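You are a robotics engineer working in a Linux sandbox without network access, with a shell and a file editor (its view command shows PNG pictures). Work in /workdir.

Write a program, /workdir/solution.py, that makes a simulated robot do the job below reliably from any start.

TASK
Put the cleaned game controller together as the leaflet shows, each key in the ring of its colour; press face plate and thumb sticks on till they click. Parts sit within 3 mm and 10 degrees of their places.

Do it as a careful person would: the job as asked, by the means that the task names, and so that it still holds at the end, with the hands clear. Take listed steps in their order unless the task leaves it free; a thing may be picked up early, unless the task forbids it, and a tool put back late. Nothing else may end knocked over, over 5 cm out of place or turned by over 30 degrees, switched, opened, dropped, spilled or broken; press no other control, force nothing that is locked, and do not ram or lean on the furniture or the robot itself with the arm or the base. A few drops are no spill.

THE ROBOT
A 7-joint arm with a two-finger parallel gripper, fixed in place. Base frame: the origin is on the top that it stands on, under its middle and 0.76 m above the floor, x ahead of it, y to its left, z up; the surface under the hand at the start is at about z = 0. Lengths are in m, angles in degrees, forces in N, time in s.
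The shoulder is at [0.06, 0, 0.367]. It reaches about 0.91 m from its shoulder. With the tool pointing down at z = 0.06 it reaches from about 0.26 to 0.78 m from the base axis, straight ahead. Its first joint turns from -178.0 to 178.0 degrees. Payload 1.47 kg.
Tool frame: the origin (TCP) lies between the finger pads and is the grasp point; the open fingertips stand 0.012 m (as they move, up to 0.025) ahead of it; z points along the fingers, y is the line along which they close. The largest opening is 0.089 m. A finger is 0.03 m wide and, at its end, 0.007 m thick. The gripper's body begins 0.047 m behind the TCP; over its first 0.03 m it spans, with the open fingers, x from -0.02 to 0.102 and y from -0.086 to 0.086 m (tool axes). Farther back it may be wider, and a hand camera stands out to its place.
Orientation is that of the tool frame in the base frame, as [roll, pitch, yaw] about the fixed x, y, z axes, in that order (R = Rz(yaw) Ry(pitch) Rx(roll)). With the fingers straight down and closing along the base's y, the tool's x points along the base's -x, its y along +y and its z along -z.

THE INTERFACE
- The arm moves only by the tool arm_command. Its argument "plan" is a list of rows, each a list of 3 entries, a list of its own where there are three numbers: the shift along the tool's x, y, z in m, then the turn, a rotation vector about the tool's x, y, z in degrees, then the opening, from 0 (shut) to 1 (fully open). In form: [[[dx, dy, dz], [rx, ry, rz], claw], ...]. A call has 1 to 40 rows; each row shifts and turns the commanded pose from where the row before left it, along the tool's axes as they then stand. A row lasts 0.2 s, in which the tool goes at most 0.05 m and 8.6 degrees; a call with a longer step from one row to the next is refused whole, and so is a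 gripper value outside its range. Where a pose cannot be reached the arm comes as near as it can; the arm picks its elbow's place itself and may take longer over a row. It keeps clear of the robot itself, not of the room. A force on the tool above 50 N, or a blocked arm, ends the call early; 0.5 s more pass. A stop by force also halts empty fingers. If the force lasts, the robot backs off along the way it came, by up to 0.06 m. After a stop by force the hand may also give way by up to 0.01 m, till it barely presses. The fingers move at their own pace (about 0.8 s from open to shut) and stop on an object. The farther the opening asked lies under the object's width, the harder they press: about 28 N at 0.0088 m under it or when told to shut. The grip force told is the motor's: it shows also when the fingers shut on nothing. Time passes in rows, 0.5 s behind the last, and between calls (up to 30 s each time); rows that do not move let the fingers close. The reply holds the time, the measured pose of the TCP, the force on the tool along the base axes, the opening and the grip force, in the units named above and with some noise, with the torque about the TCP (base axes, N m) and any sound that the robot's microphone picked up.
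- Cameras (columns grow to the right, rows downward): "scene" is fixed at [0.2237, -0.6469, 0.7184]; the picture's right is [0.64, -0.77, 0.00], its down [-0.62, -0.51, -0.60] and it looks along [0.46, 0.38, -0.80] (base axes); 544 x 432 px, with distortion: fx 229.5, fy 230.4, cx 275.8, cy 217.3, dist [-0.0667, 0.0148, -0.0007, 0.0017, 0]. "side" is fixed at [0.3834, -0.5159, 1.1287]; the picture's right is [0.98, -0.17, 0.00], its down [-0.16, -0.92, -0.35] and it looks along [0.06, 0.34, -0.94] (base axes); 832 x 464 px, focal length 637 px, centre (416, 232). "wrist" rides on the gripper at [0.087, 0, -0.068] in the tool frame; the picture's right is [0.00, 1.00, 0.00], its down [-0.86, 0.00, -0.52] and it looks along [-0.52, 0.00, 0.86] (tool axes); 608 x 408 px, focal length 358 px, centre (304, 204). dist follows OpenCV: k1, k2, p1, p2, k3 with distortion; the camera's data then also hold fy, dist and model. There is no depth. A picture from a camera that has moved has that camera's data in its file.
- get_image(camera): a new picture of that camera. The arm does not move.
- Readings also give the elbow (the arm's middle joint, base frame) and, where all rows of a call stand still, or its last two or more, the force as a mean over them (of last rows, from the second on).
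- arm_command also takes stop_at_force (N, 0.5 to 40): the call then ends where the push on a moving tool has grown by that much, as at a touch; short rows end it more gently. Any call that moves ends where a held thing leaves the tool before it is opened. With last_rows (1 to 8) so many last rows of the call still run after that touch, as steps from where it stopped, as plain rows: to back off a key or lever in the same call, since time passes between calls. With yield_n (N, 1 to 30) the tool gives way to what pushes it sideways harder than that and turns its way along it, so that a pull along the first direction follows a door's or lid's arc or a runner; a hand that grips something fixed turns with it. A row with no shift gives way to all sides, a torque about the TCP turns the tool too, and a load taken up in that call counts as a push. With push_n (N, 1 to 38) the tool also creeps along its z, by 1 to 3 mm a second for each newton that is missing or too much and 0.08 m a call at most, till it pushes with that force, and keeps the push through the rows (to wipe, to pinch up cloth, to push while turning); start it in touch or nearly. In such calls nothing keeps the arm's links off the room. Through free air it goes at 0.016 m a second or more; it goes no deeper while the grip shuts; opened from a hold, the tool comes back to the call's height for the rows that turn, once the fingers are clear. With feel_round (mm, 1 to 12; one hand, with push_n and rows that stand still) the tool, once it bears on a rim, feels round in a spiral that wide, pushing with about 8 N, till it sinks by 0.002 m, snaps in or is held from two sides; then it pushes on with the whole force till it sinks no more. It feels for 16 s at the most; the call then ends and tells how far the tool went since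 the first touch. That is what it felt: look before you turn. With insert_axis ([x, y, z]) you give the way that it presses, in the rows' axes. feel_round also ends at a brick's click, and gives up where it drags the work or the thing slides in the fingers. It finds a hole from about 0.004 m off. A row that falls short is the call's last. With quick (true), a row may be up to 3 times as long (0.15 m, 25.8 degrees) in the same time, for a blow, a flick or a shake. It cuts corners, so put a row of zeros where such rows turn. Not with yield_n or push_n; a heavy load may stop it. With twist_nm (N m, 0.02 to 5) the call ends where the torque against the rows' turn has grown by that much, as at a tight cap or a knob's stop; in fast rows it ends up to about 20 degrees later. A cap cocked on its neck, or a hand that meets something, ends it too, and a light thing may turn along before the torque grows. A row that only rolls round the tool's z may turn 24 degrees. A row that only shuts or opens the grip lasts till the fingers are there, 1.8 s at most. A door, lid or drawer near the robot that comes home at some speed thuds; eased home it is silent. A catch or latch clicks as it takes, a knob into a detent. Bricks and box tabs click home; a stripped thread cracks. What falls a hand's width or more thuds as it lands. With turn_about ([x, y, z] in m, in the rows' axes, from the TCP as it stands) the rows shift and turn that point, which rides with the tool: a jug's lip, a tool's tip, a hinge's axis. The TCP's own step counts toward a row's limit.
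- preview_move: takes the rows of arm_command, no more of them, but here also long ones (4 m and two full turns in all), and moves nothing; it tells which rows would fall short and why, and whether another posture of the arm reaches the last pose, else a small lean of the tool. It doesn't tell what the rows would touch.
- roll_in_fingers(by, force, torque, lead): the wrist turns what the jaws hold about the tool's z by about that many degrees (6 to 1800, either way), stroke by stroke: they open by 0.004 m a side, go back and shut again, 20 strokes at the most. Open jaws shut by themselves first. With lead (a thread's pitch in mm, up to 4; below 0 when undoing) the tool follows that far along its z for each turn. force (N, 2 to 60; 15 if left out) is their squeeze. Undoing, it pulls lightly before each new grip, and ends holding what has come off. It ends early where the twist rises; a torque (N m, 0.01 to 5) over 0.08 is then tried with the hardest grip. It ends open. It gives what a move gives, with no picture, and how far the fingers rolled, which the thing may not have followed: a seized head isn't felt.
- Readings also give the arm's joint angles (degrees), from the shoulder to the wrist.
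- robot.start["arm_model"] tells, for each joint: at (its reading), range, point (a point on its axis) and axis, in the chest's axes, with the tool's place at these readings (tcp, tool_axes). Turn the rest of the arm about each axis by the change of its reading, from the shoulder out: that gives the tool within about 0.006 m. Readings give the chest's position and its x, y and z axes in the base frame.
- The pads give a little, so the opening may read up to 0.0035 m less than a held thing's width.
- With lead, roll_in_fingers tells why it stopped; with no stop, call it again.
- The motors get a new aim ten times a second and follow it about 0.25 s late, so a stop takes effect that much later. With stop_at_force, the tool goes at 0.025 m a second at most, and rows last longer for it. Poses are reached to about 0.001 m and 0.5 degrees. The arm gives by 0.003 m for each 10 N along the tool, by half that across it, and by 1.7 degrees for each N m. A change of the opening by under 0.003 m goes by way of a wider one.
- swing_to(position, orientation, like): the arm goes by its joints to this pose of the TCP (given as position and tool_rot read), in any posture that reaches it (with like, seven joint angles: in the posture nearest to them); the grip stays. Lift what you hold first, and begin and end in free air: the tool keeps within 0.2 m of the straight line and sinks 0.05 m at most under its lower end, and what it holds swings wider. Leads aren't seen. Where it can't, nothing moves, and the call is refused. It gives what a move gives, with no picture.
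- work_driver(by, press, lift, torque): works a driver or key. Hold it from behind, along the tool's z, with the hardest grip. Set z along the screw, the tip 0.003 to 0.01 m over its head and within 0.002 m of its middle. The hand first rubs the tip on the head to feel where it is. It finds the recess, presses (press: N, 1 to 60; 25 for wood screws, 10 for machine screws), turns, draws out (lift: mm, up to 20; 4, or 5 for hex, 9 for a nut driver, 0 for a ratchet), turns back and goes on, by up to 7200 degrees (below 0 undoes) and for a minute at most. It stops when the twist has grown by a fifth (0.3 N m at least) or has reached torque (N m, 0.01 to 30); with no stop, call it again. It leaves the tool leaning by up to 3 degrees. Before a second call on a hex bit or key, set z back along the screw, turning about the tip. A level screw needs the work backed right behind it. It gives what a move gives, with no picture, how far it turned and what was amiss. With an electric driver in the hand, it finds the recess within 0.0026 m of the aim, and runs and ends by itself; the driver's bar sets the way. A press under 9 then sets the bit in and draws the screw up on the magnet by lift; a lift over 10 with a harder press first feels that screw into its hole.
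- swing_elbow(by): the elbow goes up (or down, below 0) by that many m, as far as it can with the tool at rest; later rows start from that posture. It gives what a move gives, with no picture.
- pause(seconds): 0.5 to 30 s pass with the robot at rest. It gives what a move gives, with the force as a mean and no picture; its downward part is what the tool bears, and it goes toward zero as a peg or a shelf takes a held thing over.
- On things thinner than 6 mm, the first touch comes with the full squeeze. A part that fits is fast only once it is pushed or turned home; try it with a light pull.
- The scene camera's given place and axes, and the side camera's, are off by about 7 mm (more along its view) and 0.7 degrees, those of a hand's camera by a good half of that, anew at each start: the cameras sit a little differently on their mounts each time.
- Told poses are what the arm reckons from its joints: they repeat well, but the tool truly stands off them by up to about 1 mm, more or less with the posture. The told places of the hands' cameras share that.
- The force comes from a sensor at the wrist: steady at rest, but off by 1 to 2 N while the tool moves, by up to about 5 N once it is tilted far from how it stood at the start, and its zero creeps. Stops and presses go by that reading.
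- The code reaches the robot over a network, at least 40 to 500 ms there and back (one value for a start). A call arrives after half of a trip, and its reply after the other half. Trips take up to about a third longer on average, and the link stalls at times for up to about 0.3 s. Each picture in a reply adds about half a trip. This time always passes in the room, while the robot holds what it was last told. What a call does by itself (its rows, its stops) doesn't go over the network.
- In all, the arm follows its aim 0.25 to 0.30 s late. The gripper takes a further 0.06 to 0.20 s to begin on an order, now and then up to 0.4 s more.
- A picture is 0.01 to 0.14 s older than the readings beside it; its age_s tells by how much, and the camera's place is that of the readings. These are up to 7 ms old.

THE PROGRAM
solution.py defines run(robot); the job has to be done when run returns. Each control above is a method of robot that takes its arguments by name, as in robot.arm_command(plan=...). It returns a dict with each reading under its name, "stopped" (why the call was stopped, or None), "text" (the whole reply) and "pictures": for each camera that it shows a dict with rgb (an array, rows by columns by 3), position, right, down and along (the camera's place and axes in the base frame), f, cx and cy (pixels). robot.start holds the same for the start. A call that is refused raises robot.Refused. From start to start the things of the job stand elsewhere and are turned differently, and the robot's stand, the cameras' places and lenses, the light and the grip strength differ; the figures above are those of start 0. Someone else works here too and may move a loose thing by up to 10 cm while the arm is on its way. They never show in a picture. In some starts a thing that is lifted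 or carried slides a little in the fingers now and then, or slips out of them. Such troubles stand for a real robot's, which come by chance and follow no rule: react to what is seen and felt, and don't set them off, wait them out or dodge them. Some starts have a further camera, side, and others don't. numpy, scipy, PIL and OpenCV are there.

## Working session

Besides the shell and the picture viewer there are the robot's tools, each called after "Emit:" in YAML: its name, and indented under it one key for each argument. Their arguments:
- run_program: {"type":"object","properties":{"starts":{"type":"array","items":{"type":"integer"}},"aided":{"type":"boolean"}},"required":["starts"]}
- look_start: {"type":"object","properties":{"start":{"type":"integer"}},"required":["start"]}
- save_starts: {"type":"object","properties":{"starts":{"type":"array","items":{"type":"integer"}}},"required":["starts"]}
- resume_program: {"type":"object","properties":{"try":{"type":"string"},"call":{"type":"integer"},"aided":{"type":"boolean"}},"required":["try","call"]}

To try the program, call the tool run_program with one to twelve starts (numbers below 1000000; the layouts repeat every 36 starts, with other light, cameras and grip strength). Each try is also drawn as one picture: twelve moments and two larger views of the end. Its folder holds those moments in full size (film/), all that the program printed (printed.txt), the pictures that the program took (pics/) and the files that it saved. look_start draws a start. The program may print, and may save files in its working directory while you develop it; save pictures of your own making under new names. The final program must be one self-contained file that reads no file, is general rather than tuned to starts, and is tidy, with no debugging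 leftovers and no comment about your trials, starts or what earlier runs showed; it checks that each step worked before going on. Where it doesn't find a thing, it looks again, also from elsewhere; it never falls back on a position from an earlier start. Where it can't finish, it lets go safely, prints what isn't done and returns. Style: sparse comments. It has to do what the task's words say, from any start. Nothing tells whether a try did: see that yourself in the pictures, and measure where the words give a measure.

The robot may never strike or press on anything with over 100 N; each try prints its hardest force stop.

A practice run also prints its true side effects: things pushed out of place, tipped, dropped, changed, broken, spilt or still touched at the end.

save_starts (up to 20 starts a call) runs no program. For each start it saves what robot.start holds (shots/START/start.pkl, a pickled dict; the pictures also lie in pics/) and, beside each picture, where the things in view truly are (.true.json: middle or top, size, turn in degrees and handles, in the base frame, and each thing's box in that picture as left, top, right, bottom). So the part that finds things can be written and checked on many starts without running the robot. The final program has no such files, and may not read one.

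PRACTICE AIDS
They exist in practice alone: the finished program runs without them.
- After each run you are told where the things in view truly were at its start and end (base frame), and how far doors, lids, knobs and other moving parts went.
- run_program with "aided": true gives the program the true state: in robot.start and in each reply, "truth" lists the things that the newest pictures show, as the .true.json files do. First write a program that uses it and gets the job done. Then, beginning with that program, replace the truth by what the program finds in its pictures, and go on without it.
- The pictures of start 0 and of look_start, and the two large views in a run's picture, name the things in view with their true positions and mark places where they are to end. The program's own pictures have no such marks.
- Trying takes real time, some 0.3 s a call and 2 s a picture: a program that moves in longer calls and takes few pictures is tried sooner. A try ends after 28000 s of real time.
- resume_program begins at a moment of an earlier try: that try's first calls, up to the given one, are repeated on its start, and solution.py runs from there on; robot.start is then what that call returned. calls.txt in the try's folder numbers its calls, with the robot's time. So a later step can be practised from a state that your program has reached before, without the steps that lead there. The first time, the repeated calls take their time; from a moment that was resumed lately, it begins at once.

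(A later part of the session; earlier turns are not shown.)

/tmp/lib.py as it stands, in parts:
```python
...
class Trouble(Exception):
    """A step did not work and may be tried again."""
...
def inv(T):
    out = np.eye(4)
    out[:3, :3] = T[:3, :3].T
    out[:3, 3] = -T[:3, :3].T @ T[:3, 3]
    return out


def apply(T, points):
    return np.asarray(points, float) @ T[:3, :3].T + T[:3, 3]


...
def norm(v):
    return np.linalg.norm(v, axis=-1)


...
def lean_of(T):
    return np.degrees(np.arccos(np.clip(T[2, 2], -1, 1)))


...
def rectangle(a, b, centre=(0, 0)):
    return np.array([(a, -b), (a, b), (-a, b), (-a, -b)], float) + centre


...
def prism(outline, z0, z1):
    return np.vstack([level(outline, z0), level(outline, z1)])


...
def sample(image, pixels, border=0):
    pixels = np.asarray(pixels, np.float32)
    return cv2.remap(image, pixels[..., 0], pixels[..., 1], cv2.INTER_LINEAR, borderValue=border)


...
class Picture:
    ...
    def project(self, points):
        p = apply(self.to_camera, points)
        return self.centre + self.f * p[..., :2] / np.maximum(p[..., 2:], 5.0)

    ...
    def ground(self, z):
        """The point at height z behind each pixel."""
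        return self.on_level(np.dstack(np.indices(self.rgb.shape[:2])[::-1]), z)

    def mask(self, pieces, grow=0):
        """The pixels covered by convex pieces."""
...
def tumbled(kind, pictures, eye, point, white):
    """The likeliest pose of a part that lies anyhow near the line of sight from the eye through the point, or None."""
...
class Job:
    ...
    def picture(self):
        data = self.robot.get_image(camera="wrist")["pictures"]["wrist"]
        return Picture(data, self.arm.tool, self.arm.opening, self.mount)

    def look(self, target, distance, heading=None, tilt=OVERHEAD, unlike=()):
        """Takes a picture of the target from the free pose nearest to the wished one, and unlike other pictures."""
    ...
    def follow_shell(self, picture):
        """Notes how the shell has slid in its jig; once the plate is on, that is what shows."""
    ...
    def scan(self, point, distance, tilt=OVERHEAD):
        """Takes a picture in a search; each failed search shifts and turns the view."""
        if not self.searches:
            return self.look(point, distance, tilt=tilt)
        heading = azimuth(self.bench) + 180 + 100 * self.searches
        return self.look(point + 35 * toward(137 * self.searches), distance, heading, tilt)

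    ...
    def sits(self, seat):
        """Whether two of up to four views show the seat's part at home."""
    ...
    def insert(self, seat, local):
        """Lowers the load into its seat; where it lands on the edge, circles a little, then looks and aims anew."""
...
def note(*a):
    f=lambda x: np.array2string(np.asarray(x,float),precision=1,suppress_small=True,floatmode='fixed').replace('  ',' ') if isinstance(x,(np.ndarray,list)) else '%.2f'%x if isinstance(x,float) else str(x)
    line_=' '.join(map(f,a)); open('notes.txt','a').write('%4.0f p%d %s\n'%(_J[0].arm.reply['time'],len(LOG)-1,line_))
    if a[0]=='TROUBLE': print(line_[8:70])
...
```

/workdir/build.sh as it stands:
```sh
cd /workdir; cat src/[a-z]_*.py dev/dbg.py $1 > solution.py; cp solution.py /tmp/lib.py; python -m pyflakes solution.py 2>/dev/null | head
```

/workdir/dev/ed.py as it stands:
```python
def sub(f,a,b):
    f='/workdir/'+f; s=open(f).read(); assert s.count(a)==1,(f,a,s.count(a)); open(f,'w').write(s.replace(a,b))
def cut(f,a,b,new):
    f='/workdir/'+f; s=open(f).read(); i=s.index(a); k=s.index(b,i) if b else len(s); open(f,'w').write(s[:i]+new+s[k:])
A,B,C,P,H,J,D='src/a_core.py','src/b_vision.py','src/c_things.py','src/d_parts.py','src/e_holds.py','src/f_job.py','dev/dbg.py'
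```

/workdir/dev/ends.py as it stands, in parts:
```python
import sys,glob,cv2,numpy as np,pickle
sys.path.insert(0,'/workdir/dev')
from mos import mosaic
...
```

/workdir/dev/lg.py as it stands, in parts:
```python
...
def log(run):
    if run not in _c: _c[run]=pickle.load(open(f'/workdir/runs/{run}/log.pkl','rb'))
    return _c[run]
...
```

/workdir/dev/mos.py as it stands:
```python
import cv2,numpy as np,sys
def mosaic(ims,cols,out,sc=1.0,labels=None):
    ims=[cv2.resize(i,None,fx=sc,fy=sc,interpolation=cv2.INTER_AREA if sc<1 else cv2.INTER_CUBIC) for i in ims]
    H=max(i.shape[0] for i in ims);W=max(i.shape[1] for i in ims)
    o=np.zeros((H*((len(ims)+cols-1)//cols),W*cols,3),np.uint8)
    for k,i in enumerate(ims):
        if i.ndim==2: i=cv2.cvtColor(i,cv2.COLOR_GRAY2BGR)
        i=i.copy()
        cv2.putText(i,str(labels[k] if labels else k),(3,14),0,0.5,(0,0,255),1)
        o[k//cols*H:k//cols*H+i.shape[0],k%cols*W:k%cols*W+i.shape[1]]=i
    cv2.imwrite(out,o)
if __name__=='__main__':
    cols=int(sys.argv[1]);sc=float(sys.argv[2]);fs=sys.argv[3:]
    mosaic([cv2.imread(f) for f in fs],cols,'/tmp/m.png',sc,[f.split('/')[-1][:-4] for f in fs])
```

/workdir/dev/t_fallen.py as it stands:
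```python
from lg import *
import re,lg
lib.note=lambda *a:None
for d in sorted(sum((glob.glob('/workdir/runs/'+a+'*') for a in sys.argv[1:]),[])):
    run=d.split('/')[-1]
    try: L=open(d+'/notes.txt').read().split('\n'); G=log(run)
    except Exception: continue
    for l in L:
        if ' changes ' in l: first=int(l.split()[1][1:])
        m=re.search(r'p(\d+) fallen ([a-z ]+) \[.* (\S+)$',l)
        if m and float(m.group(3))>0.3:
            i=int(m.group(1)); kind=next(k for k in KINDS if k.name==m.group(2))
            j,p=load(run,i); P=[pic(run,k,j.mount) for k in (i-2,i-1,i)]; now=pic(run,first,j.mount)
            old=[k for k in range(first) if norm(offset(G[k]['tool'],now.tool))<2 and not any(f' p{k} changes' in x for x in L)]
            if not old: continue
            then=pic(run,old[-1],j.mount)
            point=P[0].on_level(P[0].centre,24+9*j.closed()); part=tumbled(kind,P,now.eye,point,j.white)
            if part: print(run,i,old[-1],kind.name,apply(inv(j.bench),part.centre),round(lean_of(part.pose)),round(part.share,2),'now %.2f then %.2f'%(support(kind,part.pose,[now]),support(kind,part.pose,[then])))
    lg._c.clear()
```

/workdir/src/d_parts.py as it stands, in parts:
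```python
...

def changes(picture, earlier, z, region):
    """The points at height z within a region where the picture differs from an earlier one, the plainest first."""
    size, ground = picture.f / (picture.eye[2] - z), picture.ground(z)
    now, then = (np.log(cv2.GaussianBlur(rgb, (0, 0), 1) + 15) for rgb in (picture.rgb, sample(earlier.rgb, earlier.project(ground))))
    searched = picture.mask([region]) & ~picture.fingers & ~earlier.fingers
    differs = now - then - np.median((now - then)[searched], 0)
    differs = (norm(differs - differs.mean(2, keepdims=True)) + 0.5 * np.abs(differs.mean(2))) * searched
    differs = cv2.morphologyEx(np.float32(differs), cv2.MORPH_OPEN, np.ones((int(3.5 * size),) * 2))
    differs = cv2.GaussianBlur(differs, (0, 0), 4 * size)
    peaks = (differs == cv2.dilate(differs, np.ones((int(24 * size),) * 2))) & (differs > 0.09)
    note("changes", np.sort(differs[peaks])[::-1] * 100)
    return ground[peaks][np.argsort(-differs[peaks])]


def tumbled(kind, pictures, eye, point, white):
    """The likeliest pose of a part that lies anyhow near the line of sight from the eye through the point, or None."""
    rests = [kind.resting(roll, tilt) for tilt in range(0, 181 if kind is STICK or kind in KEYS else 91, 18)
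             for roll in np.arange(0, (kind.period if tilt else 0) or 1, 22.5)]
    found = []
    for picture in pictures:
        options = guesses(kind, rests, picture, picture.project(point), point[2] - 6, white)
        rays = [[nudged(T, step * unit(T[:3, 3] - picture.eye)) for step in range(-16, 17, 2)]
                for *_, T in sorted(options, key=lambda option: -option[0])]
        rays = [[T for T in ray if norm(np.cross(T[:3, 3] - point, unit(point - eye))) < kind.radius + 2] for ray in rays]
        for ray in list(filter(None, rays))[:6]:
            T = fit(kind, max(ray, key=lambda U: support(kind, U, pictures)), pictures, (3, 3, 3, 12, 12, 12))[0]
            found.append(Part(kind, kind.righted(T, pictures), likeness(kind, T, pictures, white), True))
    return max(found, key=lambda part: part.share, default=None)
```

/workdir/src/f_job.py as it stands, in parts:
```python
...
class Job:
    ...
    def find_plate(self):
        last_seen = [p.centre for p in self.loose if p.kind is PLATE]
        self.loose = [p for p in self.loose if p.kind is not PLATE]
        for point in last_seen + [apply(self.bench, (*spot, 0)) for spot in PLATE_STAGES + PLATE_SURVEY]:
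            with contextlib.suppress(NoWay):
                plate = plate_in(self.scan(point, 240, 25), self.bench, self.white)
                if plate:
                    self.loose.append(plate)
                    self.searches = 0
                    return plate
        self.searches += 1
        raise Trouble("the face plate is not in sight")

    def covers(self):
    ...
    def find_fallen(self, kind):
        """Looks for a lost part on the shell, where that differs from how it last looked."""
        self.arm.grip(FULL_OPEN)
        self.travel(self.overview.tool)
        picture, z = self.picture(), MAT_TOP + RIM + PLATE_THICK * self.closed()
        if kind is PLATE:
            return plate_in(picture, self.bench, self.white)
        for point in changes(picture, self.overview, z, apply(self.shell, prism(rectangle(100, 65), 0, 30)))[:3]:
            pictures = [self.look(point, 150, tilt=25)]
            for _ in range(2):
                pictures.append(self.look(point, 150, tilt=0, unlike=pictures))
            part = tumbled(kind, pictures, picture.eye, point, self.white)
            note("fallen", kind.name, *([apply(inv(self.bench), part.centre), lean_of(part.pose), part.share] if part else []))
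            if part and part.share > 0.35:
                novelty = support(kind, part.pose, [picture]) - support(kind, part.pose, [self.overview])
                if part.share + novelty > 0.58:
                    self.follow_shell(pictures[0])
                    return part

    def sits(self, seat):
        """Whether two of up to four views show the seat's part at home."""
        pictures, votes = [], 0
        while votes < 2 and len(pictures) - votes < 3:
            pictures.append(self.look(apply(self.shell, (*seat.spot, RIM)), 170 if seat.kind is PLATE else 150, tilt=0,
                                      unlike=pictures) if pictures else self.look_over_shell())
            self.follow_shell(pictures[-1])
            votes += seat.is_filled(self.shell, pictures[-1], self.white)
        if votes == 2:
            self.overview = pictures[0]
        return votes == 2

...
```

```bash
cd /workdir && cat > /tmp/e.py <<'E'
import sys; sys.path.insert(0,'/workdir/dev')
from ed import *
cut(P,'def changes(','def tumbled(','''def difference(picture, earlier, z):
    """How much each pixel differs from an earlier picture of things at about the height z."""
    aligned = sample(earlier.rgb, earlier.project(picture.ground(z)))
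    now, then = (np.log(cv2.GaussianBlur(rgb, (0, 0), 1) + 15) for rgb in (picture.rgb, aligned))
    seen = ~picture.fingers & ~earlier.fingers
    differs = now - then - np.median((now - then)[seen], 0)
    return np.float32(norm(differs - differs.mean(2, keepdims=True)) + 0.5 * np.abs(differs.mean(2))) * seen


def changes(picture, differs, z):
    """The points at height z where patches of a picture differ, the plainest first."""
    size = picture.f / (picture.eye[2] - z)
    differs = cv2.morphologyEx(differs, cv2.MORPH_OPEN, np.ones((int(3.5 * size),) * 2))
    differs = cv2.GaussianBlur(differs, (0, 0), 4 * size)
    peaks = (differs == cv2.dilate(differs, np.ones((int(24 * size),) * 2))) & (differs > 0.09)
    note("changes", np.sort(differs[peaks])[::-1] * 100)
    return picture.ground(z)[peaks][np.argsort(-differs[peaks])]


''')
E
python /tmp/e.py && sh build.sh && sed -i "s/'now %.2f then %.2f'%(/'diff %.2f now %.2f then %.2f'%(np.median(difference(now,then,24+9*j.closed())[now.mask(part.pieces)]),/; s/float(m.group(3))>0.3/float(m.group(3))>0.2/" dev/t_fallen.py && python dev/t_fallen.py 032_start0 033 038 039 04
```

```text
032_start0 19 7 battery [11.6 22.9 19.5] 34 0.83 diff 0.94 now 0.82 then 0.20
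032_start0 33 26 motor [-27.6 -35.4   5.9] 1 0.62 diff 0.51 now 0.53 then 0.04
032_start0 47 40 motor [ 62.6 -29.4  15.1] 89 0.62 diff 0.31 now 0.54 then 0.29
032_start0 51 40 motor [ 62.3 -29.7  14.8] 88 0.59 diff 0.35 now 0.38 then 0.29
032_start0 55 40 motor [ 62.  -28.6  16.4] 97 0.69 diff 0.35 now 0.49 then 0.46
032_start0 59 40 motor [ 62.1 -28.5  16.3] 98 0.68 diff 0.36 now 0.47 then 0.46
032_start0 63 40 motor [ 62.5 -29.3  15.4] 89 0.63 diff 0.34 now 0.50 then 0.29
032_start0 67 40 motor [ 62.3 -29.   15.9] 95 0.65 diff 0.34 now 0.52 then 0.36
032_start0 71 40 motor [ 62.4 -29.   15.7] 93 0.65 diff 0.33 now 0.55 then 0.36
033_start0 19 7 battery [43.6 22.4 23.5] 1 0.8 diff 1.26 now 0.80 then -0.09
033_start0 37 30 motor [-63.  -27.9  15.5] 42 0.65 diff 0.18 now 0.46 then 0.14
033_start0 42 30 motor [-63.2 -27.1  15.2] 52 0.61 diff 0.18 now 0.50 then 0.17
033_start0 56 49 motor [ 63.5 -35.8  17.9] 1 0.63 diff 0.64 now 0.51 then 0.22
033_start0 70 63 cross key [-24.1  26.3  25.5] 90 0.6 diff 0.35 now 0.49 then 0.00
033_start0 75 63 cross key [24.6 -4.5 13. ] 88 0.27 diff 0.04 now 0.36 then 0.34
033_start0 78 63 cross key [123.3 -58.1   9.5] 92 0.44 diff 0.02 now 0.42 then 0.43
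033_start0 83 63 cross key [13.7 -2.7 16.1] 54 0.23 diff 0.06 now 0.15 then 0.14
033_start0 102 95 blue key [40.2 17.8 26.6] 178 0.7 diff 0.45 now 0.69 then -0.07
033_start0 116 95 blue key [107.6 -40.9  10.5] 1 0.73 diff 0.47 now 0.56 then -0.13
033_start0 148 141 yellow key [120.8  11.3   6. ] 90 0.88 diff 1.17 now 0.80 then 0.02
033_start0 160 141 yellow key [87.7 -3.7 20.2] 1 0.82 diff 0.95 now 0.80 then -0.10
033_start0 174 167 green key [ 59.6 -11.6  17.6] 91 0.62 diff 0.24 now 0.75 then 0.10
033_start0 179 167 green key [ 60.2 -11.8  18.2] 92 0.66 diff 0.25 now 0.68 then 0.10
033_start0 183 167 green key [ 60.3 -12.   17.6] 90 0.61 diff 0.25 now 0.74 then 0.10
033_start0 188 167 green key [ 60.2 -11.9  17.7] 91 0.65 diff 0.24 now 0.75 then 0.10
033_start0 192 167 green key [ 60.1 -11.8  18.2] 91 0.65 diff 0.24 now 0.73 then 0.11
033_start0 197 167 green key [ 61.  -11.9  17.8] 92 0.61 diff 0.25 now 0.68 then 0.11
033_start0 202 167 green key [ 60.6 -11.7  18.1] 93 0.66 diff 0.24 now 0.75 then 0.11
038_start0 39 30 cross key [-50.2  20.   21.5] 1 0.48 diff 0.29 now 0.52 then 0.30
039_start0 34 27 thumb stick [-6.6 15.  35.5] 74 0.72 diff 0.61 now 0.77 then -0.03
039_start0 48 41 thumb stick [49.  14.4 36.7] 96 0.65 diff 0.59 now 0.54 then -0.06
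045_start54 19 7 battery [111.7 -27.7   5.9] 2 0.84 diff 1.29 now 0.70 then 0.01
046_start39 35 27 motor [105.1 -35.3   6.9] 3 0.58 diff 0.47 now 0.54 then 0.01
046_start42 67 59 green key [ 81.6 -45.6   9.2] 176 0.52 diff 0.50 now 0.40 then -0.10
047_start44 37 24 motor [19.1 -2.  15.2] 62 0.44 diff 0.08 now 0.39 then 0.45
048_start52 38 29 cross key [-26.3  23.6  26.6] 2 0.55 diff 0.35 now 0.37 then -0.04
048_start61 38 29 cross key [-51.4  19.4  22.2] 3 0.41 diff 0.35 now 0.33 then 0.18
048_start61 41 29 cross key [-13.5  -4.2  20.9] 76 0.32 diff 0.05 now 0.52 then 0.49
048_start66 52 44 red key [101.9 -68.9   7.1] 111 0.75 diff 1.08 now 0.63 then -0.08
048_start67 34 26 motor [-14.6   8.4  25.5] 91 0.27 diff 0.04 now 0.02 then -0.11
048_start68 54 46 blue key [36.  20.8 23.1] 85 0.73 diff 0.45 now 0.73 then 0.19
```

```bash
cd /workdir && cat > /tmp/e.py <<'E'
import sys; sys.path.insert(0,'/workdir/dev')
from ed import *
cut(J,'        for point in changes(','    def sits(','''        differs = difference(picture, self.overview, z)
        differs *= picture.mask([apply(self.shell, prism(rectangle(100, 65), 0, 30))])
        for point in changes(picture, differs, z)[:3]:
            pictures = [self.scan(point, 150, 25)]
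            for _ in range(2):
                pictures.append(self.look(point, 150, tilt=0, unlike=pictures))
            part = tumbled(kind, pictures, picture.eye, point, self.white)
            note("fallen", kind.name, *([apply(inv(self.bench), part.centre), lean_of(part.pose), part.share] if part else []))
            if part and part.share > 0.3 and np.median(differs[picture.mask(part.pieces)]) > 0.13:
                self.follow_shell(pictures[0])
                self.searches = 0
                return part

''')
sub(J,'''        self.searches += 1
        raise Trouble(f"no {kind.name} is in sight")''','''        self.searches += 1
        self.lost = kind
        raise Trouble(f"no {kind.name} is in sight")''')
E
python /tmp/e.py && sh build.sh; sed -n '/found cross/,/sits cross/p' runs/048_start52/notes.txt | cut -c1-150; awk '$1>195 && $1<270' runs/048_start52/moves.txt | cut -c1-90; grep -B6 -A14 TROUBLE runs/048_start66/notes.txt | cut -c1-150
```

```text
 194 p32 found cross key [235.0 69.0  8.5] 0.09 0.58
 194 p32 hold [ 6.2 0.0 24.7] -16.00 26.40 12.27 9.13
 200 p33 hover [-0.3 0.6 0.0] 0.68 0.53
 205 p33 gripped 26.70 [ 0.3 -0.3 -1.1]
 212 p34 TROUBLE the cross key has slid in the fingers
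 220 p35 changes [48.5]
 226 p38 fallen cross key [-26.3 23.6 26.6] 1.72 0.55
 226 p38 shell [ 1.3 -0.5 -0.2 -0.5] 0.78
 226 p38 restage cross key 1.72 0.00 [ 3.0 0.0 17.7] 18.38 [ 0.0 85.0 10.0] 5.84 5.84
 237 p39 hover [ 0.1 -0.1 -0.8] 0.53 0.45
 242 p39 gripped 26.10 [ 0.6 -0.3 -1.6]
 264 p41 found cross key [-0.2 84.6 8.8] 0.09 0.51
 264 p41 hold [ 6.0 -0.0 22.7] 0.00 25 13.68 5.32
 269 p42 hover [-0.2 -0.5 0.1] 0.79 0.60
 275 p42 gripped 25.50 [ 0.1 0.4 -1.0]
 278 p43 in hand [-0.6 -0.6 3.1 0.2] 0.74
 278 p43 shell [ 1.0 -0.8 0.1 -0.5] 0.87
 283 p43 down [0.0 0.0] 11.27 14.10
 290 p44 shell [ 1.0 0.2 0.0 -0.4] 0.95
 290 p44 sits cross key [-0.2 0.2 -1.7] 0.48 0.07
 198.3 [202.6  80.8  82.1] t-20 w36.0 F[-0.   0.4  0.8]   q[-4.5, 32.5, -7.9, 119.8, -36.8
 199.8 [234.1  68.9  70.1] t-16 w36.0 F[-0.6  0.7  1.2]   q[-17.4, 35.9, -0.1, 117.4, -30.
 203.6 [233.9  69.2  32.8] t-16 w36.0 F[-0.2  0.6  0.3]   q[-15.3, 41.7, -2.8, 115.4, -31.
 205.2 [233.9  69.2  32.8] t-16 w26.7 F[0.1 0.6 0.3]   q[-15.3, 41.7, -2.8, 115.4, -31.9, 
 207.2 [233.1  68.9  82.5] t-16 w26.7 F[-0.4  0.8  0.3]   q[-18.5, 33.9, 1.1, 118.1, -30.1
 209.4 [100.3  46.5  79.5] t-3 w26.7 F[-0.2  0.6  0.3]   q[-7.3, 22.1, -3.2, 134.8, -3.2, 
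 211.7 [-48.3  19.6  82.3] t-16 w16.8 F[ 0.1 -0.6  0. ]   q[3.1, 10.2, -6.7, 151.4, 22.2, 
 213.3 [-48.3  19.6  82.1] t-16 w21.9 F[ 0.3 -0.1  0.5]   q[3.0, 10.3, -6.7, 151.4, 22.1, 
 215.3 [-48.2  19.5  82.1] t-16 w88.8 F[ 0.1 -0.4  0.5]   q[3.0, 10.3, -6.7, 151.4, 22.1, 
 219.7 [ 36.   -0.6 151.1] t31 w88.8 F[ 0.4 -0.6  0.5]   q[-22.8, 16.8, 3.4, 126.0, 13.2, 
 221.5 [ 1.6 27.5 69.8] t10 w88.8 F[ 0.6 -0.1  0.8]   q[-5.8, 15.7, -0.6, 146.8, 14.9, 26.
 224.0 [-12.4  20.7  72.2] t-0 w88.8 F[0.4 0.6 0.7]   q[-3.4, 11.1, -0.6, 156.7, -0.2, 12.
 226.2 [-20.8  20.5  72.4] t-0 w88.8 F[0.1 0.6 1.3]   q[-1.7, 10.3, -1.2, 158.0, 0.7, 11.8
 234.6 [-20.9  20.5  72.3] t-0 w34.8 F[-0.1  0.6  1. ]   q[-1.7, 10.3, -1.2, 158.0, 0.7, 1
 237.1 [-28.7  24.9  67.5] t-2 w34.8 F[-0.2  0.4  0.3]   q[-5.0, 11.2, 3.2, 158.2, 5.3, 11
 240.5 [-27.7  25.2  42.5] t-2 w34.8 F[0.1 0.1 0.5]   q[-5.1, 17.7, 3.4, 156.8, 5.8, 6.0, 
 242.1 [-27.6  25.3  42.8] t-2 w26.1 F[0.5 0.4 1.1]   q[-5.1, 17.6, 3.4, 156.8, 5.8, 6.0, 
 243.9 [-27.3  23.8  71.1] t-2 w26.1 F[0.2 0.2 0.5]   q[-4.4, 10.4, 2.5, 157.9, 5.2, 12.4,
 245.1 [-1.4 87.8 71. ] t0 w26.1 F[-0.2  0.6  0.5]   q[2.0, 17.4, 0.3, 146.1, -0.5, 16.5, 
 250.3 [-2.3 86.6 25.7] t-0 w26.1 F[-0.1  0.4  1.2]  stopped in row 23: the force on the t
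 251.7 [-2.7 86.2 25.5] t-0 w30.9 F[-0.4  0.8  0.6]   q[2.4, 26.6, 0.0, 144.5, -0.2, 8.8, 
 253.7 [-2.7 86.4 66.6] t-0 w30.9 F[0.1 0.3 0.6]   q[2.7, 18.1, -0.3, 146.4, 0.1, 15.4, 92
 254.9 [-25.6  60.4  83. ] t-0 w30.9 F[-0.4  0.6  0.6]   q[2.8, 10.6, -0.5, 153.7, 0.2, 15
 257.6 [-21.9  69.   95.8] t25 w30.9 F[-0.4  0.8  0.9]   q[9.2, 14.3, 5.4, 166.8, 26.2, -2
 259.4 [-22.   69.5  96.5] t25 w88.8 F[-0.3  0.6  0.7]   q[9.4, 14.1, 5.3, 166.8, 26.4, -2
 261.0 [ 67.2  48.2 152.5] t34 w88.8 F[-0.6  0.7  1.3]   q[2.8, 7.8, -0.5, 163.8, 25.8, -2
 262.4 [ 41.3  78.4 109.2] t11 w88.8 F[-0.1  0.8  0.2]   q[-0.4, 11.2, 1.0, 153.8, 18.9, -
 263.7 [13.2 79.2 90.1] t-5 w88.8 F[0.1 0.4 0.7]   q[-1.3, 14.8, 0.3, 143.7, 10.9, 23.8, 5
 267.6 [13.  79.3 90.1] t-5 w35.1 F[0.1 0.1 0.6]   q[-1.3, 14.8, 0.4, 143.7, 11.0, 23.7, 5
 269.2 [-3.9 88.6 67. ] t0 w35.1 F[-0.   0.8  0.7]   q[-3.9, 18.2, 5.5, 146.0, -6.5, 15.9,
 324 p45 shell [ 0.1 1.3 -0.3 -0.4] 0.86
 324 p45 sits blue key [ 0.9 -0.3 0.0] 0.67 0.05
 329 p47 found red key [ 141.5 -131.4  4.3] 0.05 0.85
 329 p47 hold [-0.0 0.0 23.2] 0.00 10.80 7.09 8.48
 339 p48 hover [-0.2 0.0 -0.0] 1.00 0.89
 344 p48 gripped 10.80 [-0.3 0.4 -0.7]
 350 p48 TROUBLE the held thing left the tool; the commanded pose is now the measured one
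 358 p49 changes [97.0 27.0 15.2]
 364 p52 fallen red key [101.9 -68.9  7.1] 110.24 0.74
 364 p52 shell [-1.1 2.0 -0.1 -0.3] 0.86
 364 p52 restage red key 110.24 90.00 [-6.9 0.0 23.2] 3.74 [ 0.0 -68.0  5.4] 25.37 73.23
 378 p53 hover [-0.0 0.6 0.0] 0.65 0.79
 384 p53 gripped 10.80 [-0.2 -0.1 0.2]
 407 p55 found red key [ -1.2 -68.5  5.5] 89.99 0.86
 407 p55 restage red key 89.99 0.00 [-9.5 0.0 26.4] 3.41 [140.0 -94.0 10.2] 47.44 47.44
 418 p56 hover [ 0.5 0.0 -0.0] 0.55 0.88
 424 p56 gripped 11.10 [ 0.4 -0.4 0.3]
 428 p56 halved [ -74.6  14.3  29.4 151.0  74.1  50.8 -157.8] [-31.9 30.4 -8.6 124.9 66.3 43.6 38.2]
 437 p56 TROUBLE stopped in row 15: the held thing left the tool; the commanded pose is now the measured one
 449 p57 changes [25.3 13.0]
 456 p60 fallen red key [-21.1  2.7 19.4] 30.09 0.00
 463 p63 fallen red key [20.3 3.3 22.2] 44.52 0.00
 475 p66 found red key [138.8 -95.0 10.3] 0.01 0.83
 475 p66 hold [-0.0 0.0 23.2] 0.00 10.80 7.09 8.47
 484 p67 hover [ 0.3 -0.3 -0.0] 0.79 0.85
 490 p67 gripped 10.80 [-0.3 0.7 -0.6]
 495 p68 in hand [-0.3 -0.3 0.2 -1.1] 0.97
 495 p68 shell [-0.1 1.6 0.1 -0.3] 0.87
 501 p68 down [0.0 0.6] 11.69 14.20
 509 p69 shell [ 0.5 1.8 0.0 -0.2] 0.80
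 509 p69 sits red key [ 0.8 -0.3 0.1] 0.52 0.04
 512 p70 shell [-0.5 1.4 -0.3 -0.3] 0.90
 512 p70 sits red key [0.3 0.4 0.1] 0.75 0.02
```

Emit:
run_program:
  starts: [61,44,120,200,201,202,203,204,205,206,207,208]

```text
start 61: the program ran to its end; ended at 590 s after 331 calls; force stops 0; side effects: none; picture: runs/049_start61/film.png
truly, at the start (base frame, m): rumble motor middle [0.717, -0.148, 0.013], turned 41.0 degrees; rumble motor middle [0.423, -0.258, 0.007], turned 157.0 degrees; orange battery middle [0.576, -0.391, 0.007], turned -143.0 degrees; yellow push key middle [0.663, -0.264, 0.016], turned 155.0 degrees; red push key middle [0.482, -0.291, 0.01], turned 163.0 degrees; green push key middle [0.529, -0.382, 0.01], turned 168.0 degrees; blue push key middle [0.612, -0.317, 0.016], turned -156.0 degrees; cross key middle [0.705, -0.2, 0.016], turned -45.0 degrees; face plate middle [0.384, 0.072, 0.011], turned 38.0 degrees; thumb stick middle [0.647, -0.23, 0.018], turned -18.0 degrees; thumb stick middle [0.513, -0.314, 0.012], turned -7.0 degrees
truly, at the end (base frame, m): 
truly, parts that move: kitchen scale tare button slides from 0 (shut) to 2 (open) mm: -0 at the start, -0 to -0 on the way, -0 at the end
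the fingers missed the battery
the fingers met something beside the cross key
filled 11 clicks 3 cpu 63

start 44: the program ran to its end; ended at 519 s after 307 calls; force stops 0; side effects: none; picture: runs/049_start44/film.png
truly, at the start (base frame, m): 
truly, at the end (base frame, m): 
truly, parts that move: right bench drawer slides from 0 (shut) to 310 (open) mm: 0 at the start, 0 to 0 on the way, 0 at the end; kitchen scale tare button slides from 0 (shut) to 2 (open) mm: -0 at the start, -0 to -0 on the way, -0 at the end; left bench drawer slides from 0 (shut) to 310 (open) mm: 0 at the start, 0 to 0 on the way, 0 at the end
filled 11 clicks 3 cpu 59

start 120: the program ran to its end; ended at 819 s after 393 calls; force stops 0; side effects: none; picture: runs/049_start120/film.png
truly, at the start (base frame, m): 
truly, at the end (base frame, m): 
truly, parts that move: right bench drawer slides from 0 (shut) to 310 (open) mm: 0 at the start, 0 to 0 on the way, 0 at the end; kitchen scale tare button slides from 0 (shut) to 2 (open) mm: -0 at the start, -0 to -0 on the way, -0 at the end; left bench drawer slides from 0 (shut) to 310 (open) mm: 0 at the start, 0 to 0 on the way, 0 at the end
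the held thing left the tool; the commanded pose is now the me
filled 11 clicks 3 cpu 89

start 200: the program ran to its end; ended at 554 s after 318 calls; force stops 0; side effects: none; picture: runs/049_start200/film.png
truly, at the start (base frame, m): 
truly, at the end (base frame, m): 
truly, parts that move: kitchen scale tare button slides from 0 (shut) to 2 (open) mm: -0 at the start, -0 to -0 on the way, -0 at the end
filled 11 clicks 3 cpu 76

start 201: the program ran to its end; ended at 688 s after 331 calls; force stops 0; side effects: none; picture: runs/049_start201/film.png
truly, at the start (base frame, m): rumble motor middle [0.555, -0.138, 0.013], turned -45.0 degrees; rumble motor middle [0.572, -0.203, 0.013], turned 24.0 degrees; orange battery middle [0.619, -0.181, 0.013], turned 174.0 degrees; yellow push key middle [0.597, -0.297, 0.01], turned -97.0 degrees; red push key middle [0.36, -0.256, 0.01], turned 169.0 degrees; green push key middle [0.591, -0.404, 0.01], turned -50.0 degrees; blue push key middle [0.559, -0.314, 0.01], turned 111.0 degrees; cross key middle [0.67, -0.165, 0.016], turned -45.0 degrees; face plate middle [0.326, 0.082, 0.011], turned -45.0 degrees; thumb stick middle [0.375, 0.156, 0.018], turned 124.0 degrees; thumb stick middle [0.38, -0.192, 0.012], turned 60.0 degrees; controller shell middle [0.455, -0.047, 0.022], turned -45.0 degrees; blue work mat middle [0.46, -0.042, 0.008], turned -45.0 degrees
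truly, at the end (base frame, m): 
truly, parts that move: right bench drawer slides from 0 (shut) to 310 (open) mm: 0 at the start, 0 to 0 on the way, 0 at the end; kitchen scale tare button slides from 0 (shut) to 2 (open) mm: -0 at the start, -0 to -0 on the way, -0 at the end; left bench drawer slides from 0 (shut) to 310 (open) mm: 0 at the start, 0 to 0 on the way, 0 at the end
the motor is no longer where it was seen
filled 11 clicks 3 cpu 73

start 202: the program ran to its end; ended at 687 s after 342 calls; force stops 0; side effects: none; picture: runs/049_start202/film.png
truly, at the start (base frame, m): rumble motor middle [0.545, -0.245, 0.013], turned 44.0 degrees; rumble motor middle [0.547, -0.172, 0.013], turned -12.0 degrees; orange battery middle [0.344, -0.302, 0.007], turned -62.0 degrees; yellow push key middle [0.578, -0.322, 0.01], turned -45.0 degrees; red push key middle [0.459, -0.29, 0.005], turned 135.0 degrees; green push key middle [0.586, -0.019, 0.01], turned -29.0 degrees; blue push key middle [0.463, -0.238, 0.016], turned -102.0 degrees; cross key middle [0.442, -0.389, 0.01], turned 58.0 degrees; face plate middle [0.256, 0.082, 0.011], turned -45.0 degrees; thumb stick middle [0.603, -0.148, 0.018], turned -23.0 degrees; thumb stick middle [0.593, -0.202, 0.018], turned -174.0 degrees; controller shell middle [0.384, -0.047, 0.022], turned -45.0 degrees; blue work mat middle [0.389, -0.042, 0.008], turned -45.0 degrees
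truly, at the end (base frame, m): 
truly, parts that move: right bench drawer slides from 0 (shut) to 310 (open) mm: 0 at the start, 0 to 0 on the way, 0 at the end; kitchen scale tare button slides from 0 (shut) to 2 (open) mm: -0 at the start, -0 to -0 on the way, -0 at the end
filled 11 clicks 3 cpu 95

start 203: the program ran to its end; ended at 651 s after 361 calls; force stops 0; side effects: none; picture: runs/049_start203/film.png
truly, at the start (base frame, m): 
truly, at the end (base frame, m): 
truly, parts that move: right bench drawer slides from 0 (shut) to 310 (open) mm: 0 at the start, 0 to 0 on the way, 0 at the end; kitchen scale tare button slides from 0 (shut) to 2 (open) mm: -0 at the start, -0 to -0 on the way, -0 at the end; left bench drawer slides from 0 (shut) to 310 (open) mm: 0 at the start, 0 to 0 on the way, 0 at the end
filled 11 clicks 3 cpu 75

start 204: the program ran to its end; ended at 709 s after 334 calls; force stops 0; side effects: none; picture: runs/049_start204/film.png
truly, at the start (base frame, m): rumble motor middle [0.559, -0.381, 0.008], turned -108.0 degrees; rumble motor middle [0.562, -0.334, 0.013], turned 125.0 degrees; orange battery middle [0.615, -0.314, 0.013], turned 164.0 degrees; yellow push key middle [0.515, -0.44, 0.01], turned 174.0 degrees; red push key middle [0.577, -0.27, 0.016], turned 5.0 degrees; green push key middle [0.617, -0.385, 0.01], turned 28.0 degrees; blue push key middle [0.449, -0.315, 0.01], turned -170.0 degrees; cross key middle [0.646, -0.274, 0.016], turned -164.0 degrees; face plate middle [0.326, 0.011, 0.011], turned -45.0 degrees; thumb stick middle [0.598, -0.166, 0.018], turned -45.0 degrees; thumb stick middle [0.633, -0.201, 0.018], turned -45.0 degrees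; controller shell middle [0.455, -0.117, 0.022], turned -45.0 degrees; blue work mat middle [0.46, -0.113, 0.008], turned -45.0 degrees
truly, at the end (base frame, m): 
truly, parts that move: kitchen scale tare button slides from 0 (shut) to 2 (open) mm: -0 at the start, -0 to -0 on the way, -0 at the end
filled 11 clicks 3 cpu 71

start 205: the program ran to its end; ended at 687 s after 321 calls; force stops 0; side effects: none; picture: runs/049_start205/film.png
truly, at the start (base frame, m): rumble motor middle [0.717, -0.148, 0.013], turned 41.0 degrees; rumble motor middle [0.423, -0.258, 0.007], turned 157.0 degrees; orange battery middle [0.576, -0.391, 0.007], turned -143.0 degrees; yellow push key middle [0.663, -0.264, 0.016], turned 155.0 degrees; red push key middle [0.482, -0.291, 0.01], turned 163.0 degrees; green push key middle [0.529, -0.382, 0.01], turned 168.0 degrees; blue push key middle [0.612, -0.317, 0.016], turned -156.0 degrees; cross key middle [0.705, -0.2, 0.016], turned -45.0 degrees; face plate middle [0.384, 0.072, 0.011], turned 38.0 degrees; thumb stick middle [0.647, -0.23, 0.018], turned -18.0 degrees; thumb stick middle [0.513, -0.314, 0.012], turned -7.0 degrees; controller shell middle [0.491, -0.082, 0.022], turned -45.0 degrees; blue work mat middle [0.495, -0.078, 0.008], turned -45.0 degrees
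truly, at the end (base frame, m): 
truly, parts that move: right bench drawer slides from 0 (shut) to 310 (open) mm: 0 at the start, 0 to 0 on the way, 0 at the end; kitchen scale tare button slides from 0 (shut) to 2 (open) mm: -0 at the start, -0 to -0 on the way, -0 at the end; left bench drawer slides from 0 (shut) to 310 (open) mm: 0 at the start, 0 to 0 on the way, 0 at the end
filled 11 clicks 3 cpu 95

start 206: the program ran to its end; ended at 762 s after 329 calls; force stops 0; side effects: none; picture: runs/049_start206/film.png
truly, at the start (base frame, m): rumble motor middle [0.607, -0.253, 0.013], turned 62.0 degrees; rumble motor middle [0.627, -0.228, 0.013], turned 116.0 degrees; orange battery middle [0.661, -0.244, 0.013], turned 45.0 degrees; yellow push key middle [0.704, -0.218, 0.016], turned 56.0 degrees; red push key middle [0.413, -0.337, 0.01], turned 17.0 degrees; green push key middle [0.434, -0.28, 0.01], turned 99.0 degrees; blue push key middle [0.525, -0.391, 0.01], turned -61.0 degrees; cross key middle [0.641, -0.33, 0.013], turned 105.0 degrees; face plate middle [0.362, 0.047, 0.011], turned -45.0 degrees; thumb stick middle [0.738, -0.17, 0.018], turned 41.0 degrees; thumb stick middle [0.668, -0.166, 0.018], turned -45.0 degrees; controller shell middle [0.491, -0.082, 0.022], turned -45.0 degrees; blue work mat middle [0.495, -0.078, 0.008], turned -45.0 degrees; measuring jug middle [0.658, 0.092, 0.073], turned -35.0 degrees; red work mat middle [0.493, 0.079, 0.723], turned -45.0 degrees
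truly, at the end (base frame, m): 
truly, parts that move: right bench drawer slides from 0 (shut) to 310 (open) mm: 0 at the start, 0 to 0 on the way, 0 at the end; kitchen scale tare button slides from 0 (shut) to 2 (open) mm: -0 at the start, -0 to -0 on the way, -0 at the end; left bench drawer slides from 0 (shut) to 310 (open) mm: 0 at the start, 0 to 0 on the way, 0 at the end
filled 11 clicks 3 cpu 95

start 207: the program ran to its end; ended at 667 s after 373 calls; force stops 0; side effects: none; picture: runs/049_start207/film.png
truly, at the start (base frame, m): 
truly, at the end (base frame, m): 
truly, parts that move: right bench drawer slides from 0 (shut) to 310 (open) mm: 0 at the start, 0 to 0 on the way, 0 at the end; kitchen scale tare button slides from 0 (shut) to 2 (open) mm: -0 at the start, -0 to -0 on the way, -0 at the end; left bench drawer slides from 0 (shut) to 310 (open) mm: 0 at the start, 0 to 0 on the way, 0 at the end
the yellow key is no longer where it was seen
filled 11 clicks 3 cpu 81

start 208: the program ran to its end; ended at 578 s after 336 calls; force stops 0; side effects: none; picture: runs/049_start208/film.png
truly, at the start (base frame, m): rumble motor middle [0.484, -0.067, 0.013], turned -45.0 degrees; rumble motor middle [0.225, 0.075, 0.013], turned -24.0 degrees; orange battery middle [0.533, -0.222, 0.011], turned -86.0 degrees; yellow push key middle [0.523, -0.171, 0.016], turned 163.0 degrees; red push key middle [0.607, 0.082, 0.01], turned 117.0 degrees; green push key middle [0.493, -0.244, 0.01], turned 78.0 degrees; blue push key middle [0.444, -0.181, 0.016], turned 125.0 degrees; cross key middle [0.622, -0.093, 0.016], turned 98.0 degrees; face plate middle [0.256, 0.153, 0.011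], turned -45.0 degrees; thumb stick middle [0.527, -0.025, 0.018], turned -45.0 degrees; thumb stick middle [0.496, -0.139, 0.018], turned 110.0 degrees
truly, at the end (base frame, m): 
truly, parts that move: kitchen scale tare button slides from 0 (shut) to 2 (open) mm: -0 at the start, -0 to -0 on the way, -0 at the end
filled 11 clicks 3 cpu 76
```

View /workdir/runs/049_start206/film.png

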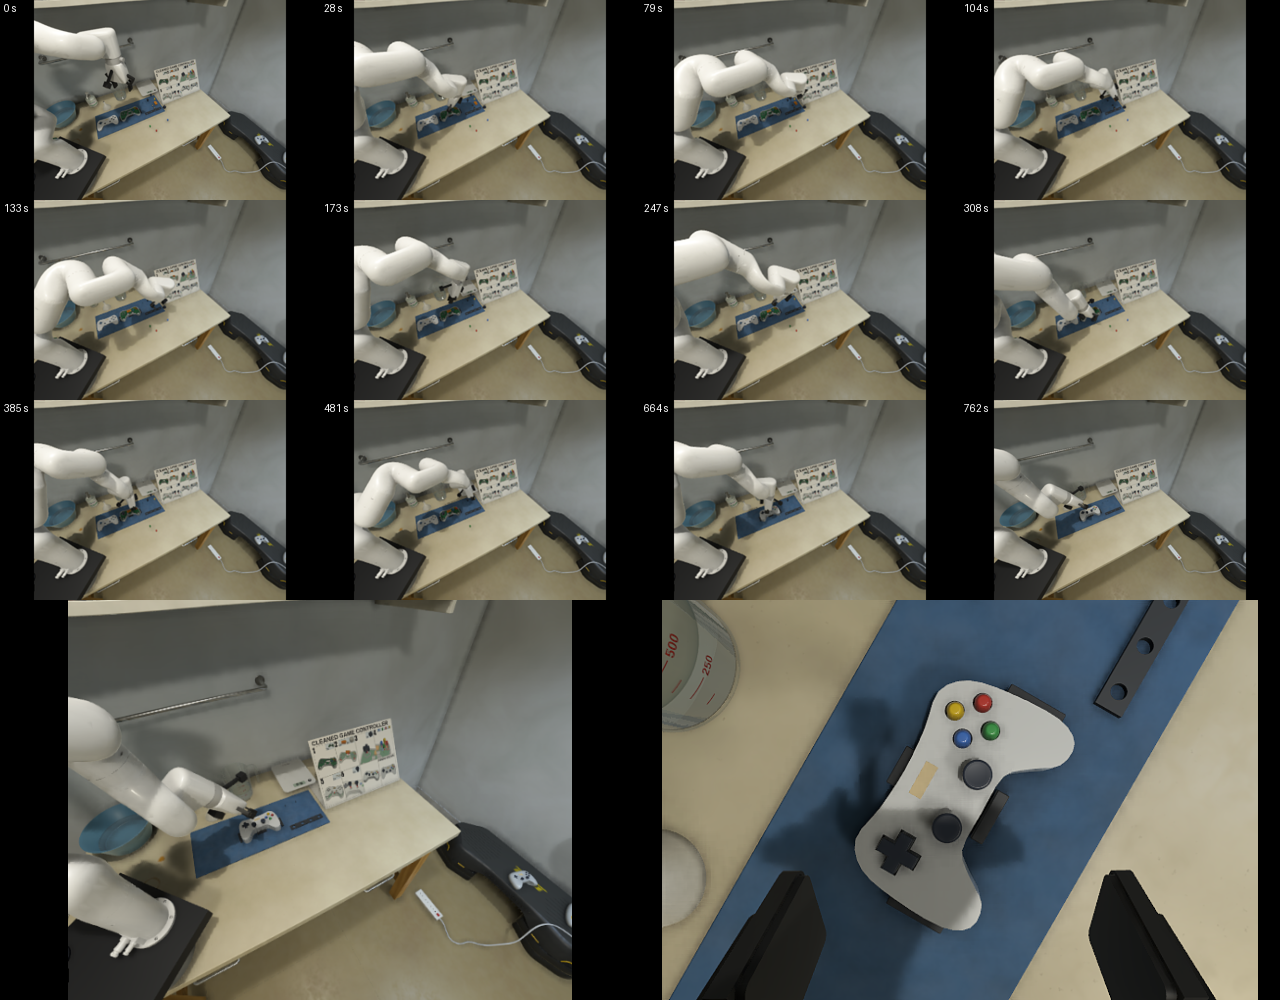

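```bash
cd /workdir; ls runs/049_start206 runs/049_start206/film; ls runs/049_start206/pics | tail -5; tail -5 runs/049_start206/calls.txt; grep -B7 -A6 TROUBLE runs/049_start61/notes.txt | cut -c1-140
```

```text
runs/049_start206:
calls.txt
film
film.png
log.pkl
moves.txt
notes.txt
pics
printed.txt
solution.py

runs/049_start206/film:
00_0s.png
01_28s.png
02_79s.png
03_104s.png
04_133s.png
05_173s.png
06_247s.png
07_308s.png
08_385s.png
09_481s.png
10_664s.png
11_762s.png
373_wrist.png
375_wrist.json
375_wrist.png
377_wrist.json
377_wrist.png
325 756.3 s get_image
326 758.4 s swing_to
327 759.1 s get_image
328 761.4 s swing_to
329 762.0 s get_image
  26 p6 rings [3.4 0.4 0.6 0.7]
  31 p8 plate [-185.3  31.4  5.0] 0.17 0.97 True
  57 p14 found battery [ 280.1 -153.4  1.2] 0.18 0.69
  57 p14 hold [-2.0 0.0 28.0] 0.00 35.80 6.06 10.30
  64 p15 hover [-0.7 -1.5 0.1] 0.75 0.75
  70 p15 gripped 27.20 [ 0.2 -0.5 1.6]
  70 p15 TROUBLE the fingers missed the battery
  82 p17 found battery [ 278.8 -154.8  -0.4] 0.13 0.83
  82 p17 hold [ 2.0 0.0 28.0] 0.00 35.80 6.06 10.28
  88 p18 hover [ 0.1 -0.4 0.1] 0.89 0.82
  94 p18 gripped 36.00 [-0.1 0.1 0.1]
  99 p19 in hand [-0.4 -0.4 3.7 -1.5] 0.89
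  99 p19 shell [-0.7 0.6 0.3 0.0] 0.98
--
 195 p32 shell [ 0.0 0.3 0.2 -0.1] 0.91
 195 p32 sits motor [0.1 0.3 0.0] 0.85 0.05
 198 p33 shell [ 0.2 0.7 0.1 -0.3] 0.91
 198 p33 sits motor [ 0.2 -0.0 -0.0] 0.76 0.12
 203 p35 found cross key [234.6 70.0  7.8] 0.26 0.62
 203 p35 hold [-5.9 0.0 25.7] -8.00 26.40 10.71 7.75
 209 p36 hover [0.8 0.0 0.4] 0.86 0.65
 213 p36 TROUBLE the fingers met something beside the cross key
 231 p38 found cross key [218.9 43.7  8.7] 0.10 0.64
 231 p38 hold [ 2.1 0.0 23.7] -8.00 25 13.87 7.62
 236 p39 hover [ 0.6 -0.1 -0.3] 0.85 0.64
 243 p39 gripped 25.70 [-1.0 -0.1 -1.5]
 249 p40 in hand [-0.2 -0.2 1.7 -0.5] 0.77
 249 p40 shell [-1.6 -0.2 -0.5 -0.3] 0.94
```

```bash
cd /workdir && awk '($1>62 && $1<75) || ($1>205 && $1<222)' runs/049_start61/moves.txt | cut -c1-100; python dev/lg.py 3 1.0 049_start61:35,36,37
```

```text
  64.2 [ 282.3 -153.3   65.4] t-0 w46.1 F[-0.4 -0.2 -0.6]   q[-36.1, 54.7, -1.2, 77.8, 1.3, 47.7, 16
  68.3 [ 283.  -155.7   28.6] t-0 w46.1 F[-0.1 -0.1 -0.2]   q[-36.4, 59.4, -1.1, 75.8, 1.3, 45.1, 15
  70.0 [ 283.3 -155.4   30.8] t0 w27.2 F[0.2 0.4 2.9]   q[-36.4, 58.9, -1.1, 76.4, 1.3, 44.6, 15.5]
  71.5 [ 283.2 -155.1   30.4] t0 w32.0 F[ 0.1 -0.6  3. ]   q[-36.3, 58.9, -1.1, 76.6, 1.3, 44.4, 15.
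  73.5 [ 282.6 -155.7   65.3] t0 w32.0 F[-0.2 -0.2 -0.5]   q[-36.2, 54.6, -1.3, 78.2, 1.4, 47.2, 15.
  74.9 [ 282.1 -155.7   84.2] t0 w32.0 F[ 0.4 -0.1 -0.1]   q[-36.2, 52.3, -1.4, 78.9, 1.4, 48.8, 15.
 207.5 [198.7  80.9  88.6] t-20 w36.0 F[-0.4  0.1 -0.3]   q[-9.1, 46.3, -3.2, 93.2, -27.2, 31.8, -10
 209.3 [225.3  70.2  68.3] t-8 w36.0 F[-0.6  0.1 -0.4]   q[-16.9, 53.3, 1.1, 81.9, -7.3, 38.1, -145.
 212.7 [226.   71.   44.6] t-8 w36.0 F[-0.4 -0.4  0.1]  stopped in row 12: the force on the tool cha
 214.2 [225.7  70.2  44.5] t-8 w41.1 F[-0.7 -0.1 -0.6]   q[-17.0, 56.3, 1.1, 80.9, -7.7, 36.1, -144.
 215.9 [225.1  70.   68.2] t-8 w41.1 F[-0.3  0.1 -0.5]   q[-17.2, 53.3, 1.5, 82.1, -7.8, 38.0, -144.
 217.4 [221.8  67.5  68.2] t-20 w41.1 F[-1.1 -0.1 -0.9]   q[-15.4, 49.0, -0.8, 94.4, -26.1, 21.2, -1
 219.3 [222.   67.5  68. ] t-20 w88.4 F[-0.6  0.1 -0.7]   q[-15.4, 49.0, -0.8, 94.3, -26.0, 21.3, -1
```

View /tmp/m.png

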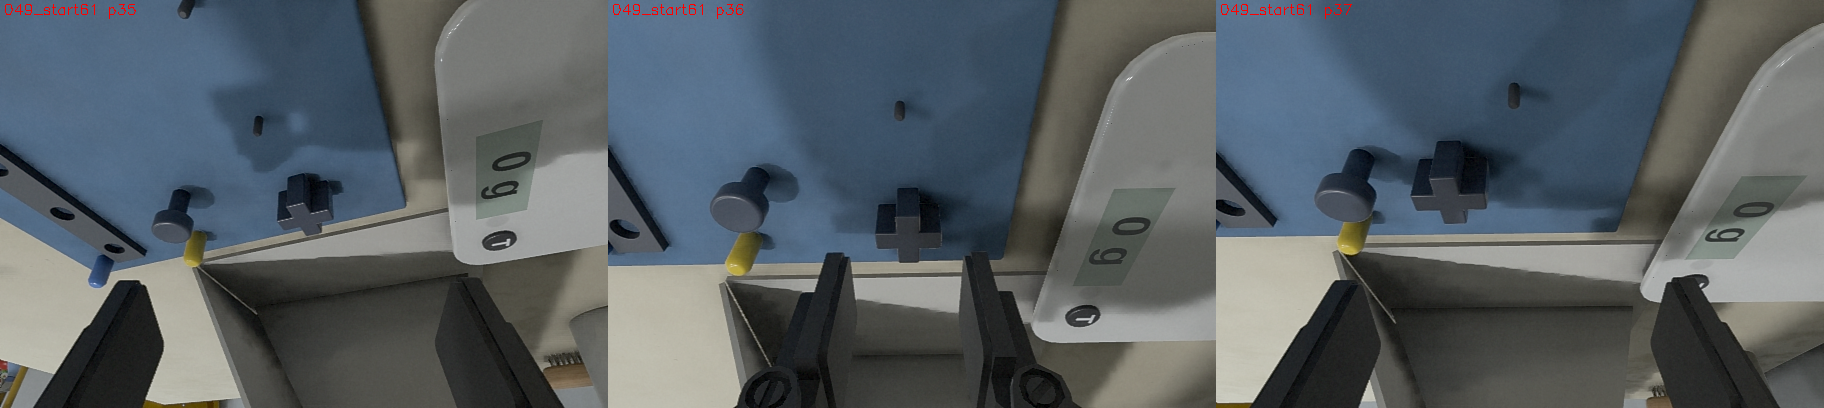

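Emit:
run_program:
  starts: [209,210]
  aided: true

```text
start 209: the program ran to its end; ended at 562 s after 320 calls; force stops 0; side effects: none; picture: runs/050_start209/film.png
truly, at the start (base frame, m): rumble motor middle [0.451, -0.325, 0.013], turned -116.0 degrees; rumble motor middle [0.377, -0.41, 0.007], turned 103.0 degrees; orange battery middle [0.555, -0.279, 0.013], turned 45.0 degrees; yellow push key middle [0.429, -0.364, 0.01], turned -71.0 degrees; red push key middle [0.587, -0.196, 0.016], turned 93.0 degrees; green push key middle [0.539, -0.471, 0.01], turned -94.0 degrees; blue push key middle [0.284, -0.307, 0.01], turned 28.0 degrees; cross key middle [0.599, -0.235, 0.016], turned -45.0 degrees; face plate middle [0.256, 0.011, 0.011], turned -45.0 degrees; thumb stick middle [0.508, -0.271, 0.018], turned -45.0 degrees; thumb stick middle [0.493, -0.368, 0.018], turned -112.0 degrees; controller shell middle [0.384, -0.118, 0.022], turned -45.0 degrees; blue work mat middle [0.389, -0.113, 0.008], turned -45.0 degrees; measuring jug middle [0.552, 0.057, 0.073], turned -35.0 degrees; kitchen scale tare button middle [0.71, -0.216, 0.019], slid to -0.0 (shut 0.0, open 0.002); kitchen scale middle [0.732, -0.117, 0.009], turned -45.0 degrees
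truly, at the end (base frame, m): 
truly, parts that move: kitchen scale tare button slides from 0 (shut) to 2 (open) mm: -0 at the start, -0 to -0 on the way, -0 at the end; left bench drawer slides from 0 (shut) to 310 (open) mm: 0 at the start, 0 to 0 on the way, 0 at the end
filled 11 clicks 3 cpu 78

start 210: the program ran to its end; ended at 748 s after 395 calls; force stops 0; side effects: none; picture: runs/050_start210/film.png
truly, at the start (base frame, m): 
truly, at the end (base frame, m): 
truly, parts that move: right bench drawer slides from 0 (shut) to 310 (open) mm: 0 at the start, 0 to 0 on the way, 0 at the end; kitchen scale tare button slides from 0 (shut) to 2 (open) mm: -0 at the start, -0 to -0 on the way, -0 at the end; left bench drawer slides from 0 (shut) to 310 (open) mm: 0 at the start, 0 to 0 on the way, 0 at the end
the fingers missed the motor
the face plate has slid in the fingers
filled 11 clicks 3 cpu 150
```

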